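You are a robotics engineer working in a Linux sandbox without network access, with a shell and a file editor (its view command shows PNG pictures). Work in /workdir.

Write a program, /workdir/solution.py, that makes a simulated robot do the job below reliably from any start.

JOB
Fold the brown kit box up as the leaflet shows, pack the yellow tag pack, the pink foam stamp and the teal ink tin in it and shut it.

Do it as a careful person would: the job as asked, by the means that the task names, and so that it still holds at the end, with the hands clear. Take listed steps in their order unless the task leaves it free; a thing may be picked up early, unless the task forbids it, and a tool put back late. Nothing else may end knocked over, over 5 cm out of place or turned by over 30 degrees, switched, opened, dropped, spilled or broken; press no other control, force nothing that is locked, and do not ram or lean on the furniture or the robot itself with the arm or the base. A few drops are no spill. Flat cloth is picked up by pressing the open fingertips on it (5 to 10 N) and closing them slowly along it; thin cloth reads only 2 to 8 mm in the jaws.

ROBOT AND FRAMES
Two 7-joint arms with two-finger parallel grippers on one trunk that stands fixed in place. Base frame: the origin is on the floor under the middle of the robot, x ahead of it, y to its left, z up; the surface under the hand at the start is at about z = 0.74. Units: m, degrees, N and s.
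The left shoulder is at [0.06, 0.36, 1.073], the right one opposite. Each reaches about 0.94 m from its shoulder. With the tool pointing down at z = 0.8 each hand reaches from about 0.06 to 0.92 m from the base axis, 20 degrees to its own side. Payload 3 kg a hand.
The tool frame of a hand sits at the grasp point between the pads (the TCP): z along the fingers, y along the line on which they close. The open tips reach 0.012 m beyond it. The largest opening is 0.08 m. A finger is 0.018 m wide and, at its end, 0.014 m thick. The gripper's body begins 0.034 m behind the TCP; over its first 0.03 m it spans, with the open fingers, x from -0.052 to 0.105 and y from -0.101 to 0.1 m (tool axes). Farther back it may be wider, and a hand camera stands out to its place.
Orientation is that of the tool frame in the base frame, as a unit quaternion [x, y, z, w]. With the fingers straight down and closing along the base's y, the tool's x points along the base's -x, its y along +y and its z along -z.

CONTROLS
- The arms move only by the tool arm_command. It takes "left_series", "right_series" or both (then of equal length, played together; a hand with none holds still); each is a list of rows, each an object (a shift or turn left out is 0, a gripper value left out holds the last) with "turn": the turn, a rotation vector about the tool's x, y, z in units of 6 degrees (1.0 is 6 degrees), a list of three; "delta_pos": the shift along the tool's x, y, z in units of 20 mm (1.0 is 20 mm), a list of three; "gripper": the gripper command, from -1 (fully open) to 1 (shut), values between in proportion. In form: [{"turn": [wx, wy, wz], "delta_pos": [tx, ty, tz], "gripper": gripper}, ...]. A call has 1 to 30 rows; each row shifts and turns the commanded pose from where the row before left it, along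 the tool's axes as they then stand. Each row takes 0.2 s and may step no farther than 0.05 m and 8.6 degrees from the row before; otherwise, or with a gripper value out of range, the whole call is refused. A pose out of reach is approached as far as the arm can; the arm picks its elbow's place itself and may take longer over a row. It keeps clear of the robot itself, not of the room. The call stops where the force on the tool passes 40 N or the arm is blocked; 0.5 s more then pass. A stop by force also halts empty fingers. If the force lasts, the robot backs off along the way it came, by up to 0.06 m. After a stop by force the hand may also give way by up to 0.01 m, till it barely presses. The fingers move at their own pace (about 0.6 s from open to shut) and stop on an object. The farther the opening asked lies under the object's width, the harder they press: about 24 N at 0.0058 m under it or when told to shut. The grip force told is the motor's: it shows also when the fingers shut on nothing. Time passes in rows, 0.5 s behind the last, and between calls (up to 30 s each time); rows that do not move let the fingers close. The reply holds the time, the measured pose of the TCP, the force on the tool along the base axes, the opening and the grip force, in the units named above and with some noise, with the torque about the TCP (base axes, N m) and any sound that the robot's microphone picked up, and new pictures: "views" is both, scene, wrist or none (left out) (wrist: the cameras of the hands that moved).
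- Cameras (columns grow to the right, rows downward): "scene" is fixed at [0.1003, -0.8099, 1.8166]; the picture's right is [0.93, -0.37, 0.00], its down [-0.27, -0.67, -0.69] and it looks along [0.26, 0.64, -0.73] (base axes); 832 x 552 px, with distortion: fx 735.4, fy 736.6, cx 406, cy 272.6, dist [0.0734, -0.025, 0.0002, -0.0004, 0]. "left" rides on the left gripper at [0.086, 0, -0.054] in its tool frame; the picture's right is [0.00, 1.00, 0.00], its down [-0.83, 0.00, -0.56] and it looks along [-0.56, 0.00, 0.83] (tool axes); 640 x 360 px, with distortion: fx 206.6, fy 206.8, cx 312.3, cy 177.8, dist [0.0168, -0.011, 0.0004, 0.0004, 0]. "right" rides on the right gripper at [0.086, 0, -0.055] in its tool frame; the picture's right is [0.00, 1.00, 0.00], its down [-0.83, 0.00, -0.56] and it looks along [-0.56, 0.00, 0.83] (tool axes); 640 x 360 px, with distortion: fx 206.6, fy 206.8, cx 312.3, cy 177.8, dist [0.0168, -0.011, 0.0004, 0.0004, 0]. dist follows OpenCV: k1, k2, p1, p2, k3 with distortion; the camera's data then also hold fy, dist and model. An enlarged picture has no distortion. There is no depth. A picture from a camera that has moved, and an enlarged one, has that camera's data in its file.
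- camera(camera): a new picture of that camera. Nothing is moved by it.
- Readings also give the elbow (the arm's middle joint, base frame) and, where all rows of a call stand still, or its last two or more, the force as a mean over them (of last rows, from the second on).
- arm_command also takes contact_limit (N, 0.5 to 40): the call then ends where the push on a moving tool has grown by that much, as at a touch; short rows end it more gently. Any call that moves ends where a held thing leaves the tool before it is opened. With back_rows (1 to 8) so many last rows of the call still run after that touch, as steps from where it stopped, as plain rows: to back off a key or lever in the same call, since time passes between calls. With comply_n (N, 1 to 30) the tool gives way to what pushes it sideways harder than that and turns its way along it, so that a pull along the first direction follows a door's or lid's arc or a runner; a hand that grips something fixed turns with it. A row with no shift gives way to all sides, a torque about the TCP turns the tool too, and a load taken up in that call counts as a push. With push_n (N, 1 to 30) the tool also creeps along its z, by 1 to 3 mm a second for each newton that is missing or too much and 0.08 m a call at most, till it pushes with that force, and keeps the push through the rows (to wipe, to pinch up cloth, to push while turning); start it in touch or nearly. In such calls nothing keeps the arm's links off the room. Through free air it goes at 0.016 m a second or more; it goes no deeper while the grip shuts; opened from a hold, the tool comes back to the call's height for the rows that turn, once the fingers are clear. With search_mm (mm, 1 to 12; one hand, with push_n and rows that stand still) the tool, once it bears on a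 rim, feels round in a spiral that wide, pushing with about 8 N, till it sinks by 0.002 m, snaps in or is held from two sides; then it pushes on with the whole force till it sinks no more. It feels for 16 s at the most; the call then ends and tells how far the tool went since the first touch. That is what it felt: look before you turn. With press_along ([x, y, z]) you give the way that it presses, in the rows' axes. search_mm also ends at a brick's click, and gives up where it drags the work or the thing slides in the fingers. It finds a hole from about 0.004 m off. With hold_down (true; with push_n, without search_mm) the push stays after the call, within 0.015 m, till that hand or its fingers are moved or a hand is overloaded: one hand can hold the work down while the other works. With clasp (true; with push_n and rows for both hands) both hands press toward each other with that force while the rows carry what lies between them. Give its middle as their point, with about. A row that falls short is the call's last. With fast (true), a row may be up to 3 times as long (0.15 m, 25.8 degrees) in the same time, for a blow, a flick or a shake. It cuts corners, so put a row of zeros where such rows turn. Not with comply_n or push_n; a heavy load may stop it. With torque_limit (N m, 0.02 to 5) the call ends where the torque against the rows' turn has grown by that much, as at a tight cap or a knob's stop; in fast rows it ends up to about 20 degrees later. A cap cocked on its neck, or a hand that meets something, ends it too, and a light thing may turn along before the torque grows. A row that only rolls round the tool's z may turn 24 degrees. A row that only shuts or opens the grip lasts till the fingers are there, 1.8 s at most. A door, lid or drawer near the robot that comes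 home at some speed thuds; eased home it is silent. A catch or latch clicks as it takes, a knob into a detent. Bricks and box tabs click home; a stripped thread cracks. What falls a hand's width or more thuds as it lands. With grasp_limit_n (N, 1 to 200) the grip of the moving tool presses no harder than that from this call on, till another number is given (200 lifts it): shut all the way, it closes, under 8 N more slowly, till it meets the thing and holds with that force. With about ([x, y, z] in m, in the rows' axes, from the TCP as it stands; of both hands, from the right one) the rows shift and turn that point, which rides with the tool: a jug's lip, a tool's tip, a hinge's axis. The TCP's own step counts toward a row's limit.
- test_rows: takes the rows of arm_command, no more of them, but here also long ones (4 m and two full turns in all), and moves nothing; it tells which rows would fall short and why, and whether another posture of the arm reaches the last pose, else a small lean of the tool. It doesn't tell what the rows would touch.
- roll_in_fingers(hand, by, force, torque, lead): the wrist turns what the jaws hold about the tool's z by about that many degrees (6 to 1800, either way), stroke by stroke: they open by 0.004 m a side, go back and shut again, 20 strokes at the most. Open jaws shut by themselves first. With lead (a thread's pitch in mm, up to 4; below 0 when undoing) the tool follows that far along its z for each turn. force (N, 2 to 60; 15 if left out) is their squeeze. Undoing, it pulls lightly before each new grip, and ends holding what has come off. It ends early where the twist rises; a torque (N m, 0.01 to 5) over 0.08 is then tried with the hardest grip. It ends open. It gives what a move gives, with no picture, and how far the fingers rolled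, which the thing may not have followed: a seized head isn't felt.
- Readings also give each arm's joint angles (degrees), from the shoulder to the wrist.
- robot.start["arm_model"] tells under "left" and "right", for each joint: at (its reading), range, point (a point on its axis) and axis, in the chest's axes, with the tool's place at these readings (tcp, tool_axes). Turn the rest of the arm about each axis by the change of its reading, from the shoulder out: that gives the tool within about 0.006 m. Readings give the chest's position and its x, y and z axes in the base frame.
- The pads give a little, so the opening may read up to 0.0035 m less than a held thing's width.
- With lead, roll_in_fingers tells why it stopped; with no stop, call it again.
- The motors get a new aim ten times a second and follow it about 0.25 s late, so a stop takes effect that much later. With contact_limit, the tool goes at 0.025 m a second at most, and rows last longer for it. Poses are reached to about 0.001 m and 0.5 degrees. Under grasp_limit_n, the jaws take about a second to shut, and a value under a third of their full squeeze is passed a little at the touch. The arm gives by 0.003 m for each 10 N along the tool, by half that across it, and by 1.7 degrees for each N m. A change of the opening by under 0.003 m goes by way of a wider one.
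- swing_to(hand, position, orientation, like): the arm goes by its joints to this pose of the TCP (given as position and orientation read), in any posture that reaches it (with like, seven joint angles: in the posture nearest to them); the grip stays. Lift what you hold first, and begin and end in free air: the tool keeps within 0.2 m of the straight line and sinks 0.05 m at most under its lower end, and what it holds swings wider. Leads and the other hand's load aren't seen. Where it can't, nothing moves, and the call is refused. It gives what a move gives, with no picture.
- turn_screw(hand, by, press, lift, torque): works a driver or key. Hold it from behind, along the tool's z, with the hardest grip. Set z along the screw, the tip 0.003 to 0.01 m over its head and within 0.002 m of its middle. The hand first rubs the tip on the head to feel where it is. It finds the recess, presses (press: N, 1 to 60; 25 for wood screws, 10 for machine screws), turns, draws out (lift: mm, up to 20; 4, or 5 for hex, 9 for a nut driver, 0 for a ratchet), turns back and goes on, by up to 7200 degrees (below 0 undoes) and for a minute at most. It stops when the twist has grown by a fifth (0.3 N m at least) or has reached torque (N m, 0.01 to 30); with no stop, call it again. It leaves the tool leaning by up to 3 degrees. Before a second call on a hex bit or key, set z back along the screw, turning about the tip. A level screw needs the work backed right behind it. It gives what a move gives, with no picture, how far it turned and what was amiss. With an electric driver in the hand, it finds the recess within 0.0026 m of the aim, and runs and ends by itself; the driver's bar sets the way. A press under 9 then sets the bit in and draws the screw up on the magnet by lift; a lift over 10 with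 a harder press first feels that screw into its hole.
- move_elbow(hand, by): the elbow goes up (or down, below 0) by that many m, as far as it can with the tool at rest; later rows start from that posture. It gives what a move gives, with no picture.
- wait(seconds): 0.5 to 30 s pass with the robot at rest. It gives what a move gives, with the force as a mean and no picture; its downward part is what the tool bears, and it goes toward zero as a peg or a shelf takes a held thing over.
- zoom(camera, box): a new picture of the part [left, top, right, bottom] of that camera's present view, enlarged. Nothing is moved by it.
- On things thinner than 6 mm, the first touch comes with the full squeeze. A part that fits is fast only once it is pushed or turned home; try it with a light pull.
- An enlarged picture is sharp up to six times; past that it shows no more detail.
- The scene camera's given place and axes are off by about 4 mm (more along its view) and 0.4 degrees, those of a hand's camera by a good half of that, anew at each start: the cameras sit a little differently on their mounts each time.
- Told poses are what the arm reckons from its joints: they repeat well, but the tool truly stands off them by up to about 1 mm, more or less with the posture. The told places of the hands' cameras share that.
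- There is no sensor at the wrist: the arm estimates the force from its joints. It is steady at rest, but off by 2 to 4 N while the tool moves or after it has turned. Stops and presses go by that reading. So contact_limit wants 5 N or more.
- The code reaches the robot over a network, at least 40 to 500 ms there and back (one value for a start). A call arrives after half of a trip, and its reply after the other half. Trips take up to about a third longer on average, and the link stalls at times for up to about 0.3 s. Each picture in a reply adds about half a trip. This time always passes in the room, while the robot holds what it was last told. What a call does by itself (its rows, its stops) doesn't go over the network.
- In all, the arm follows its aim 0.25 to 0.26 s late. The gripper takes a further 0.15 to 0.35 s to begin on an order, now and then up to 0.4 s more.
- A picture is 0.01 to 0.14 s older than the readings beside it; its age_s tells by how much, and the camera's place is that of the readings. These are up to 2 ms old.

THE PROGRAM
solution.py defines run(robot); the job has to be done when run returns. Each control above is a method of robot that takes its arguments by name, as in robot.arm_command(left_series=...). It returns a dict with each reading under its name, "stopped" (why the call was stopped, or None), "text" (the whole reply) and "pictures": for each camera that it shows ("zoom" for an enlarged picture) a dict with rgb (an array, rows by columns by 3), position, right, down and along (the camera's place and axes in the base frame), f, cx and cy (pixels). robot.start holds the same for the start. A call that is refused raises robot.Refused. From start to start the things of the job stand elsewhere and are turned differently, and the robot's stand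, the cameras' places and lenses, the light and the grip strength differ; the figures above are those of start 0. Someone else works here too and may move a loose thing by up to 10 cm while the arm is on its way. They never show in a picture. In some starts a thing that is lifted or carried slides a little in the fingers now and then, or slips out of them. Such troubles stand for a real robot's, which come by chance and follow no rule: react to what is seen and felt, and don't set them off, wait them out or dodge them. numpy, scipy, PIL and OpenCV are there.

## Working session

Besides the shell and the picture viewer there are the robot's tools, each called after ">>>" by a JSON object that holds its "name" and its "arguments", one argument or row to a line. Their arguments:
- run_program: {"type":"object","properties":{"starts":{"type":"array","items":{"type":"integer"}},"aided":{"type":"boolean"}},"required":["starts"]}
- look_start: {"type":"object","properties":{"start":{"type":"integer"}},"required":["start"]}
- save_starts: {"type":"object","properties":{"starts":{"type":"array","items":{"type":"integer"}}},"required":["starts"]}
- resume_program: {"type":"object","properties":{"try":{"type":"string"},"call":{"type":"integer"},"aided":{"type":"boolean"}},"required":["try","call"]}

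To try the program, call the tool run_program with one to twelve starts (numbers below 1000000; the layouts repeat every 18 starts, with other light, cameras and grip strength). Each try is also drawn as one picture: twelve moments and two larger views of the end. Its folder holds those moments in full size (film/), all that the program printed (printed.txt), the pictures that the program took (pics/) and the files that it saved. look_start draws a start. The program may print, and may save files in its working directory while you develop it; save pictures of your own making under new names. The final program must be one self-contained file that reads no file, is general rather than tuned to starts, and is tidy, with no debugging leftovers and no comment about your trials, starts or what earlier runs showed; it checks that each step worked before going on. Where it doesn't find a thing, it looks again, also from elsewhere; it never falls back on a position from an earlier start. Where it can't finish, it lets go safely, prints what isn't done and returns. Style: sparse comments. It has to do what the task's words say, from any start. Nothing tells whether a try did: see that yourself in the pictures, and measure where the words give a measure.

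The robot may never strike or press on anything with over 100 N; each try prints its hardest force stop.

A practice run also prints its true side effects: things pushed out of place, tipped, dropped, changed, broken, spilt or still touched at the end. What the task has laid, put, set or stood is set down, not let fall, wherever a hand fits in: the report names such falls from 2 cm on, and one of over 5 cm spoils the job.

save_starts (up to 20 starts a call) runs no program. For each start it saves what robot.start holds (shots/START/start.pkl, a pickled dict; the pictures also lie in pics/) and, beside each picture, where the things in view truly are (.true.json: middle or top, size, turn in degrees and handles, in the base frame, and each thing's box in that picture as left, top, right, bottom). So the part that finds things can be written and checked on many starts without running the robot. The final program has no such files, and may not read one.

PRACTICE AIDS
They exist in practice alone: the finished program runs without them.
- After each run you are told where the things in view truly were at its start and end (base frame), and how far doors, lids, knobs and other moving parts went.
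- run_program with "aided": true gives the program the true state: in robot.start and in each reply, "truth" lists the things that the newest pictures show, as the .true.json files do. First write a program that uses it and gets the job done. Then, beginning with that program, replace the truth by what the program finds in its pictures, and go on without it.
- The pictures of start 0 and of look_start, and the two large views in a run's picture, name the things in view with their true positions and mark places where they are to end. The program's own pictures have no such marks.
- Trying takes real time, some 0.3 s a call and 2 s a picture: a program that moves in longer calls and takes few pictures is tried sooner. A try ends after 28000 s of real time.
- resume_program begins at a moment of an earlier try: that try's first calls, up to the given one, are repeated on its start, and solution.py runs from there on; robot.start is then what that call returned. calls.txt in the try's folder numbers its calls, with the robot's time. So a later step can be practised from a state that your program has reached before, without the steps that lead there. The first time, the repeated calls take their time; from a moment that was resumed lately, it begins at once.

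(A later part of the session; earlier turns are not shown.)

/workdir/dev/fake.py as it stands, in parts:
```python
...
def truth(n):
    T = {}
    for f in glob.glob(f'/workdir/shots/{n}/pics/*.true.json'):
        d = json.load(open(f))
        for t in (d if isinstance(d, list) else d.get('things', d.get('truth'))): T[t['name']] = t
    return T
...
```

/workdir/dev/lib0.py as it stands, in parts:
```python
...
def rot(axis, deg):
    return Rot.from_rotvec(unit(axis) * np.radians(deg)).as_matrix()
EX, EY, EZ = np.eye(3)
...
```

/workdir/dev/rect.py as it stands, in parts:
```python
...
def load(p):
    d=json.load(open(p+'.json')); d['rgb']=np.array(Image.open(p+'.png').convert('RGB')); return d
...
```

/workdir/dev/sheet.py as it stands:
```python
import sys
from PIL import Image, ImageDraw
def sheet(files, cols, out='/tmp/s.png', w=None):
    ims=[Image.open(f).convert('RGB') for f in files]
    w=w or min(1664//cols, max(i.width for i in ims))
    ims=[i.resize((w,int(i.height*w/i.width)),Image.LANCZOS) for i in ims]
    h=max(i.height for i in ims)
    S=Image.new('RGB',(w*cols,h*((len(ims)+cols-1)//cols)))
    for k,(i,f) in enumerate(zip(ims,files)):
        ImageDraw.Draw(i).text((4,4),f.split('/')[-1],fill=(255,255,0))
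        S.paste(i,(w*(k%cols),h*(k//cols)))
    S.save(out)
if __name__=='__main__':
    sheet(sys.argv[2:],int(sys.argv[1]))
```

```bash
cd /workdir/dev; cp st.py st_ok_shut.py; cat > t.py <<'E'
from fake import *
for n in range(18):
    T=truth(n); b=T['brown kit box']; B=rot(EZ,b['yaw']-180); c=np.array(b['centre'])
    st=pickle.load(open(f'/workdir/shots/{n}/start.pkl','rb'))
    o=f"{n:2d} box {c[0]:.3f} {c[1]:+.3f} {c[2]:.3f} {(b['yaw']+360)%360-180:+3.0f}"
    for k in ('yellow tag pack','pink foam stamp','teal ink tin'):
        if k in T:
            t=T[k]; p=B.T@(np.array(t['centre'])-c)
            o+=f" | {t['centre'][0]:.2f},{t['centre'][1]:.2f},{t['centre'][2]:.3f} ({p[0]*1000:4.0f},{p[1]*1000:4.0f}) {t['yaw']:4.0f} t{t.get('tilt',0)}"
        else: o+=" | --"
    print(o, np.round(st['right_position'],2), np.round(st['left_position'],2))
print([k for k in truth(3)]); print(truth(3)['yellow tag pack'], truth(3)['black work board'])
E
python3 t.py; python3 sheet.py 3 ../shots/{0,5,8,11,16,4}/pics/*scene.png
```

```text
 0 box 0.525 -0.040 0.747  -3 | 0.67,0.31,0.755 ( 127, 354)  -99 t0 | 0.39,0.19,0.756 (-144, 225)  125 t0 | 0.52,0.41,0.755 ( -30, 449)  104 t12 [ 0.63 -0.    0.99] [0.38 0.35 1.02]
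 1 box 0.665 +0.022 0.747  -3 | 0.83,0.34,0.755 ( 146, 325) -140 t0 | 0.63,0.32,0.756 ( -48, 292) -128 t0 | 0.51,0.30,0.756 (-166, 275)  170 t0 [ 0.59 -0.13  1.02] [0.56 0.36 1.04]
 2 box 0.521 -0.045 0.747  +0 | 0.68,0.23,0.755 ( 157, 270)  147 t0 | 0.39,0.30,0.756 (-130, 342)  -85 t0 | 0.47,0.34,0.756 ( -49, 384)  -29 t0 [ 0.48 -0.07  1.04] [0.42 0.32 1.09]
 3 box 0.609 -0.034 0.747  +3 | 0.66,0.28,0.755 (  68, 314)   99 t0 | 0.55,0.22,0.756 ( -43, 254)  -99 t0 | 0.54,0.29,0.756 ( -50, 331)  -83 t0 [ 0.41 -0.04  1.06] [0.57 0.37 1.01]
 4 box 0.574 +0.065 0.747  +2 | 0.58,0.32,0.755 (  15, 256) -101 t0 | 0.69,0.36,0.756 ( 128, 288)   76 t0 | 0.59,0.48,0.756 (  32, 414)   78 t0 [0.6  0.02 0.99] [0.42 0.42 1.07]
 5 box 0.581 -0.086 0.747  +6 | 0.63,0.23,0.755 (  85, 311)   80 t0 | 0.50,0.21,0.756 ( -52, 301)   28 t0 | 0.48,0.36,0.754 ( -58, 451)  -83 t11 [ 0.56 -0.14  1.04] [0.53 0.31 1.05]
 6 box 0.546 +0.020 0.747  +5 | 0.61,0.27,0.755 (  85, 248)  179 t0 | 0.51,0.40,0.756 (  -1, 383) -168 t0 | 0.41,0.36,0.756 (-102, 350)  -71 t0 [0.48 0.03 0.99] [0.42 0.37 1.  ]
 7 box 0.548 +0.038 0.747  -6 | 0.68,0.36,0.755 (  96, 339)   26 t0 | 0.48,0.35,0.756 ( -96, 301)  -72 t0 | 0.61,0.28,0.756 (  39, 243)   67 t0 [ 0.48 -0.08  1.06] [0.48 0.35 0.99]
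 8 box 0.654 -0.009 0.747 +10 | 0.70,0.38,0.755 ( 109, 378) -174 t0 | 0.47,0.27,0.756 (-136, 305)  -74 t0 | 0.47,0.15,0.756 (-151, 184)   -2 t0 [ 0.54 -0.12  1.09] [0.51 0.35 0.98]
 9 box 0.653 -0.051 0.747  -2 | 0.56,0.33,0.755 (-109, 376) -135 t0 | 0.61,0.20,0.756 ( -49, 251)  104 t0 | 0.71,0.18,0.756 (  50, 238)  -89 t0 [ 0.61 -0.11  1.03] [0.53 0.41 1.01]
10 box 0.601 -0.076 0.747  +7 | 0.64,0.29,0.755 (  85, 363)  -25 t0 | 0.41,0.21,0.756 (-159, 305)   73 t0 | 0.45,0.32,0.756 (-101, 412)  -88 t0 [ 0.63 -0.13  0.99] [0.47 0.41 1.01]
11 box 0.598 -0.098 0.747  +5 | 0.48,0.18,0.755 ( -89, 285)  -28 t0 | 0.72,0.19,0.756 ( 151, 278)  -90 t0 | 0.61,0.15,0.756 (  33, 243)   97 t0 [ 0.6  -0.16  1.04] [0.51 0.3  1.04]
12 box 0.642 -0.054 0.747  +2 | 0.66,0.20,0.755 (  24, 250)   19 t0 | 0.70,0.36,0.756 (  71, 409)  -65 t0 | 0.52,0.25,0.756 (-107, 307) -128 t0 [ 0.6  -0.16  1.01] [0.45 0.38 1.06]
13 box 0.537 +0.011 0.747  +3 | 0.66,0.32,0.755 ( 134, 303)  -92 t0 | 0.48,0.25,0.756 ( -47, 242)   86 t0 | 0.55,0.36,0.756 (  30, 349)   -9 t0 [ 0.41 -0.03  1.09] [0.35 0.34 1.09]
14 box 0.689 +0.049 0.747  +3 | 0.68,0.38,0.755 (  13, 335)   67 t0 | 0.62,0.47,0.756 ( -45, 423)   36 t0 | 0.80,0.27,0.756 ( 126, 210)  174 t0 [0.53 0.02 1.  ] [0.46 0.39 1.08]
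15 box 0.628 -0.027 0.747  +9 | 0.70,0.32,0.755 ( 130, 333) -138 t0 | 0.53,0.20,0.756 ( -64, 239) -180 t0 | 0.69,0.22,0.756 ( 100, 234) -160 t0 [ 0.6  -0.1   1.05] [0.44 0.32 1.01]
16 box 0.727 -0.003 0.747  -5 | 0.75,0.25,0.755 (   3, 250)  129 t0 | 0.80,0.45,0.754 (  36, 455)  -89 t9 | 0.70,0.45,0.754 ( -63, 449)  126 t11 [ 0.61 -0.04  1.  ] [0.55 0.42 1.05]
17 box 0.570 -0.037 0.747  -1 | 0.66,0.34,0.755 (  81, 377)   58 t0 | 0.56,0.21,0.756 ( -15, 248)   84 t0 | 0.68,0.23,0.756 ( 106, 265)  119 t0 [ 0.64 -0.18  1.07] [0.56 0.41 1.02]
['brown kit box', 'yellow tag pack', 'brown kit box inside', 'pink foam stamp', 'teal ink tin', 'brown kit box right side', 'brown kit box right front ear', 'brown kit box right back ear', 'brown kit box inner wall', 'brown kit box wall top', 'brown kit box front wall', 'brown kit box back wall', 'brown kit box right lid wing', 'brown kit box left front ear', 'brown kit box lid', 'black work board']
{'name': 'yellow tag pack', 'centre': [0.66, 0.283, 0.755], 'size': [0.048, 0.085, 0.018], 'yaw': 99.0, 'tilt': 0, 'foot_top_z': [0.746, 0.764], 'box': [240, 131, 284, 184]} {'name': 'black work board', 'centre': [0.7, -0.051, 0.743], 'size': [0.92, 0.54, 0.006], 'yaw': -87.0, 'tilt': 0, 'foot_top_z': [0.74, 0.746], 'box': [-44, -44, 339, 263]}
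```

View /tmp/s.png

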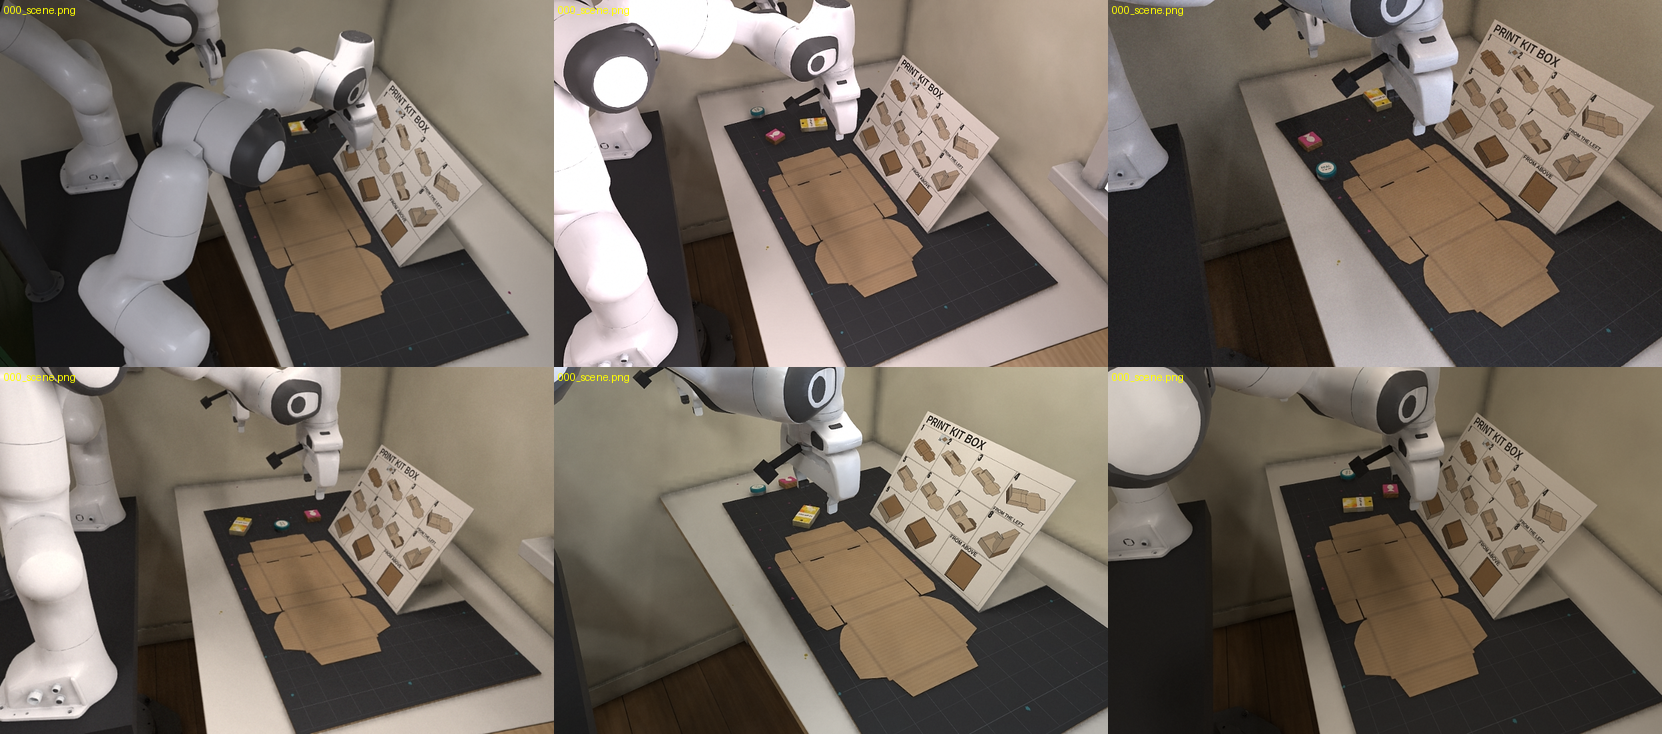

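```bash
cd /workdir; ls; ls dev; wc -l dev/*.py; cat dev/lib0.py
```

```text
__pycache__
dev
pics
runs
shots
solution.py
start0
arm.py
e1.py
e10.py
e11.py
e12.py
e13.py
e14.py
e15.py
e2.py
e3.py
e4.py
e5.py
e6.py
e7.py
e8.py
e9.py
fake.py
lib0.py
m.py
mk.sh
plan.py
rect.py
sheet.py
st.py
st_ok_shut.py
st_old1.py
t.py
t2.py
   107 dev/arm.py
    18 dev/e1.py
    34 dev/e10.py
    40 dev/e11.py
    33 dev/e12.py
    30 dev/e13.py
    25 dev/e14.py
    28 dev/e15.py
    26 dev/e2.py
    21 dev/e3.py
    17 dev/e4.py
    22 dev/e5.py
    14 dev/e6.py
    37 dev/e7.py
    12 dev/e8.py
    25 dev/e9.py
   101 dev/fake.py
   153 dev/lib0.py
     9 dev/m.py
    65 dev/plan.py
    30 dev/rect.py
    14 dev/sheet.py
   274 dev/st.py
   274 dev/st_ok_shut.py
   232 dev/st_old1.py
    12 dev/t.py
    12 dev/t2.py
  1665 total
import numpy as np, cv2, time
from scipy.spatial.transform import Rotation as Rot
np.set_printoptions(precision=4, suppress=True, linewidth=200)
def unit(v):
    v = np.asarray(v, float); return v / np.linalg.norm(v)
def rot(axis, deg):
    return Rot.from_rotvec(unit(axis) * np.radians(deg)).as_matrix()
EX, EY, EZ = np.eye(3)
DOWN = np.diag([-1.0, 1.0, -1.0])
def frame(z, x):
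    z = unit(z); x = unit(np.asarray(x, float) - z * np.dot(x, z))
    return np.column_stack([x, np.cross(z, x), z])
class Rig:
    def __init__(s, robot):
        s.robot = robot; s.r = robot.start; s.cmd = {}; s.T = {}
        s.note(robot.start)
        for h in ("left", "right"): s.sync(h)
    def note(s, r):
        if "left_position" in r: s.r = r
        for t in (r.get("truth") or []):
            if isinstance(t, dict): s.T[t["name"]] = t
        return r
    def pose(s, h):
        return np.array(s.r[h + "_position"], float), Rot.from_quat(s.r[h + "_orientation"]).as_matrix()
    def sync(s, h): s.cmd[h] = s.pose(h)
    def force(s, h): return np.array(s.r[h + "_force"])
    def go(s, left=None, right=None, step=0.04, turn=8.0, hold=0, **kw):
        """each hand: list of (p, R, width or None); same count for both"""
        ways = {h: (w if isinstance(w, list) else [w]) for h, w in (("left", left), ("right", right)) if w is not None}
        n = max(len(w) for w in ways.values())
        rows = {h: [] for h in ways}; cur = {h: s.cmd[h] for h in ways}
        for i in range(n):
            tg = {}; k = 1
            for h, w in ways.items():
                e = w[min(i, len(w) - 1)]
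                p = cur[h][0] if e[0] is None else np.array(e[0], float)
                R = cur[h][1] if e[1] is None else e[1]
                g = e[2] if len(e) > 2 else None
                rv = Rot.from_matrix(cur[h][1].T @ R).as_rotvec()
                tg[h] = (p, R, g, rv)
                k = max(k, int(np.ceil(np.linalg.norm(p - cur[h][0]) / step - 1e-6)), int(np.ceil(np.degrees(np.linalg.norm(rv)) / turn - 1e-6)))
            for h, (p, R, g, rv) in tg.items():
                p0, R0 = cur[h]
                for j in range(k):
                    Rj = R0 @ Rot.from_rotvec(rv * j / k).as_matrix()
                    row = {"delta_pos": (Rj.T @ (p - p0) / k / 0.02).tolist(), "turn": (np.degrees(rv) / k / 6).tolist()}
                    if g is not None: row["gripper"] = float(np.clip(1 - g / 0.04, -1, 1))
                    rows[h].append(row)
                cur[h] = (p, R)
        for h in rows: rows[h] += [{"delta_pos": [0, 0, 0]} for _ in range(hold)]
        m = len(next(iter(rows.values())))
        for a in range(0, m, 30):
            k2 = dict(kw)
            if a + 30 < m: k2.pop("views", None)
            r = s.note(s.robot.arm_command(**{h + "_series": rows[h][a:a + 30] for h in rows}, **k2))
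            extra = [l for l in r["text"].split("\n") if not l.startswith(("time", "left_", "right_", "chest", "left joints", "right joints", "stops so far"))]
            if extra and not r["stopped"]: print("TEXT", str(extra)[-70:])
            if "short" in r["text"] and not r["stopped"]: raise RuntimeError("short")
            if r["stopped"]:
                print("STOPPED", r["stopped"][:90])
                if "blocked" in r["stopped"]: raise RuntimeError("blocked")
                for h in rows: s.sync(h)
                return r
        for h in rows: s.cmd[h] = cur[h]
        for h in rows:
            e = np.linalg.norm(s.pose(h)[0] - cur[h][0]); f = np.linalg.norm(s.force(h))
            if e > 0.004 + f * 0.0007:
                print("SHORT", h, round(e * 1000), round(f)); s.sync(h)
        return r
    def goo(s, left=None, right=None, **kw):
        """as go, but after a stop both hands return to their aims"""
        old = dict(s.cmd)
        r = s.go(left=left, right=right, **kw)
        for _ in range(2):
            if not r["stopped"]: break
            s.sync("left"); s.sync("right")
            last = lambda w, h: old[h] if w is None else (w[-1] if isinstance(w, list) else w)
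            r = s.go(left=last(left, "left"), right=last(right, "right"), **{**kw, "step": min(kw.get("step", 0.04), 0.002)})
        return r
    def swivel(s, h):
        k = 1 if h == "left" else -1
        sh = np.array([0.06, 0.36 * k, 1.073]); p, R = s.pose(h); q = np.radians(s.r[h + "_joint angles"][6])
        w = unit(p - 0.207 * R[:, 2] + 0.088 * (R[:, 0] * np.cos(q) + k * R[:, 1] * np.sin(q)) - sh)
        n = unit(np.cross(EZ, w)); e = np.array(s.r[h + "_elbow"]) - sh
        return np.degrees(np.arctan2(k * e @ n, e @ np.cross(w, n)))
    def elbow(s, h, deg):
        k = 1 if h == "left" else -1; a = s.swivel(h)
        if abs(a - deg) < 5: return
        if (getattr(s.robot, "fake", False) is True): return s.note(s.robot.move_elbow(hand=h, by=0, deg=deg))
        t = s.r["time"]; r = s.note(s.robot.move_elbow(hand=h, by=float(0.27 * (np.cos(np.radians(deg)) - np.cos(np.radians(a))))))
        print("elbow", h, round(a), round(s.swivel(h)), round(r["time"] - t, 1), r["stopped"], ((s.pose(h)[0] - s.cmd[h][0]) * 1000).round(1))
    def level(s, limit=10):
        for h in ("left", "right"):
            a = s.swivel(h)
            if abs(a) > limit:
                t = s.r["time"]; r = s.note(s.robot.move_elbow(hand=h, by=0.2))
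                print("level", h, round(a), round(s.swivel(h)), round(r["time"] - t, 1), r["stopped"], ((s.pose(h)[0] - s.cmd[h][0]) * 1000).round(1))
    def show(s, tag, hands=("left", "right")):
        o = tag
        for h in hands:
            p, R = s.pose(h)
            o += f" | {h[0]} p={p} e={(p - s.cmd[h][0]) * 1000} a={np.degrees(Rot.from_matrix(s.cmd[h][1].T @ R).magnitude()):.1f} F={s.force(h)} w={s.r[h + '_width']}"
        print(o)
SHORT = {"left side": "Ls", "right side": "Rs", "left front ear": "Lfe", "right front ear": "Rfe", "front wall": "Fw", "wall top": "Wt", "inner wall": "Iw",
         "left back ear": "Lbe", "right back ear": "Rbe", "back wall": "Bw", "lid": "Lid", "left lid wing": "Lw", "right lid wing": "Rw", "lid flap": "Fl"}
DEC = 0
def angles(r):
    T = {t["name"]: t for t in (r.get("truth") or [])}
    o = " ".join(f"{v}={T['brown kit box ' + k]['now']:.{DEC}f}" for k, v in SHORT.items() if "brown kit box " + k in T)
    b = T.get("brown kit box")
    if b: o += f" box={b['centre']} yaw={b['yaw']} tilt={b['tilt']}"
    return o
class Box:
    def __init__(s, g): s.g = g; s.update()
    def stage(s, name, **ang):
        if (getattr(s.g.robot, "fake", False) is True):
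            s.g.robot.tag = name; s.g.robot.box = s; s.g.robot.ang = {**getattr(s.g.robot, "ang", {}), **ang}
    def update(s):
        if (getattr(s.g.robot, "fake", False) is True) and hasattr(s, "c"): return
        b = s.g.T["brown kit box"]; s.c = np.array([b["centre"][0], b["centre"][1], 0.746]); s.B = rot(EZ, b["yaw"] - 180)
    def W(s, x, y, z): return s.c + s.B @ np.array([x, y, z])
    def tip(s, x, y, z, R, w=None, off=(0, 0, 0)):
        return (s.W(x, y, z) - (s.B @ R) @ (np.array(off) + [0, 0, 0.0123]), s.B @ R, w)
    def where(s, h):
        p, R = s.g.pose(h); return (s.B.T @ (p + 0.0123 * R[:, 2] - s.c) * 1000).round(1)
    def log(s, tag, r, names=None, hands=("left", "right")):
        a = angles(r)
        if names: a = " ".join(t for t in a.split(" box=")[0].split() if t.split("=")[0] in names)
        b = s.g.T["brown kit box"]
        print(tag, *[f"{h[0]}{s.where(h)} F{(s.B.T @ s.g.force(h)).round(0)}" for h in hands], a, (s.B.T @ (np.array(b["centre"]) - s.c) * 1000).round(0), b["yaw"], b["tilt"], "sw", round(s.g.swivel("left")), round(s.g.swivel("right")))
def one_row(cur, tg):
    return {"delta_pos": (cur[1].T @ (tg[0] - cur[0]) / 0.02).tolist(), "turn": (np.degrees(Rot.from_matrix(cur[1].T @ tg[1]).as_rotvec()) / 6).tolist()}
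def probe(g, left, right):
    out = {}
    for h, w in (("left", left), ("right", right)):
        if w is None: continue
        cur = g.cmd[h]; rows = []
        for e in w: rows.append(one_row(cur, e)); cur = e[:2]
        out[h + "_series"] = rows
    return g.robot.test_rows(**out)
def pose(az, lean=0, laz=None):
    laz = az if laz is None else laz
    R = frame(-EZ, [np.cos(np.radians(az)), np.sin(np.radians(az)), 0])
    return rot([-np.sin(np.radians(laz)), np.cos(np.radians(laz)), 0], lean) @ R
def low(R, w=0.0): return abs(R[2, 0]) * .0085 + abs(R[2, 1]) * (w / 2 + .0137)
def shove(g, b, S):
    tip = b.tip; D = rot(EY, -8) @ DOWN; o = (0.0085, 0, 0)
    g.go(left=tip(0.095, 0.156, 0.1, D, 0.0, o), right=tip(0.139, -0.245, 0.1, D, 0.0, o))
    g.go(left=tip(0.095, 0.156, 0.008, D, None, o), right=tip(0.139, -0.245, 0.008, D, None, o))
    r = g.goo(left=tip(0.095, 0.156, 0.0005, D, None, o), right=tip(0.139, -0.245, 0.0005, D, None, o), step=0.002, hold=1); b.log("down", r, ["Rs"])
    r = g.goo(left=tip(0.089 - S, 0.156, 0.0005, D, None, o), right=tip(0.1327 - S, -0.245, 0.0005, D, None, o), step=0.008); b.log("pushed", r, ["Rs"])
    r = g.go(left=tip(0.1 - S, 0.156, 0.1, D, None, o), right=tip(0.14 - S, -0.245, 0.1, D, None, o), views="both")
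    b.c = b.W(-S, 0, 0); b.update()
```

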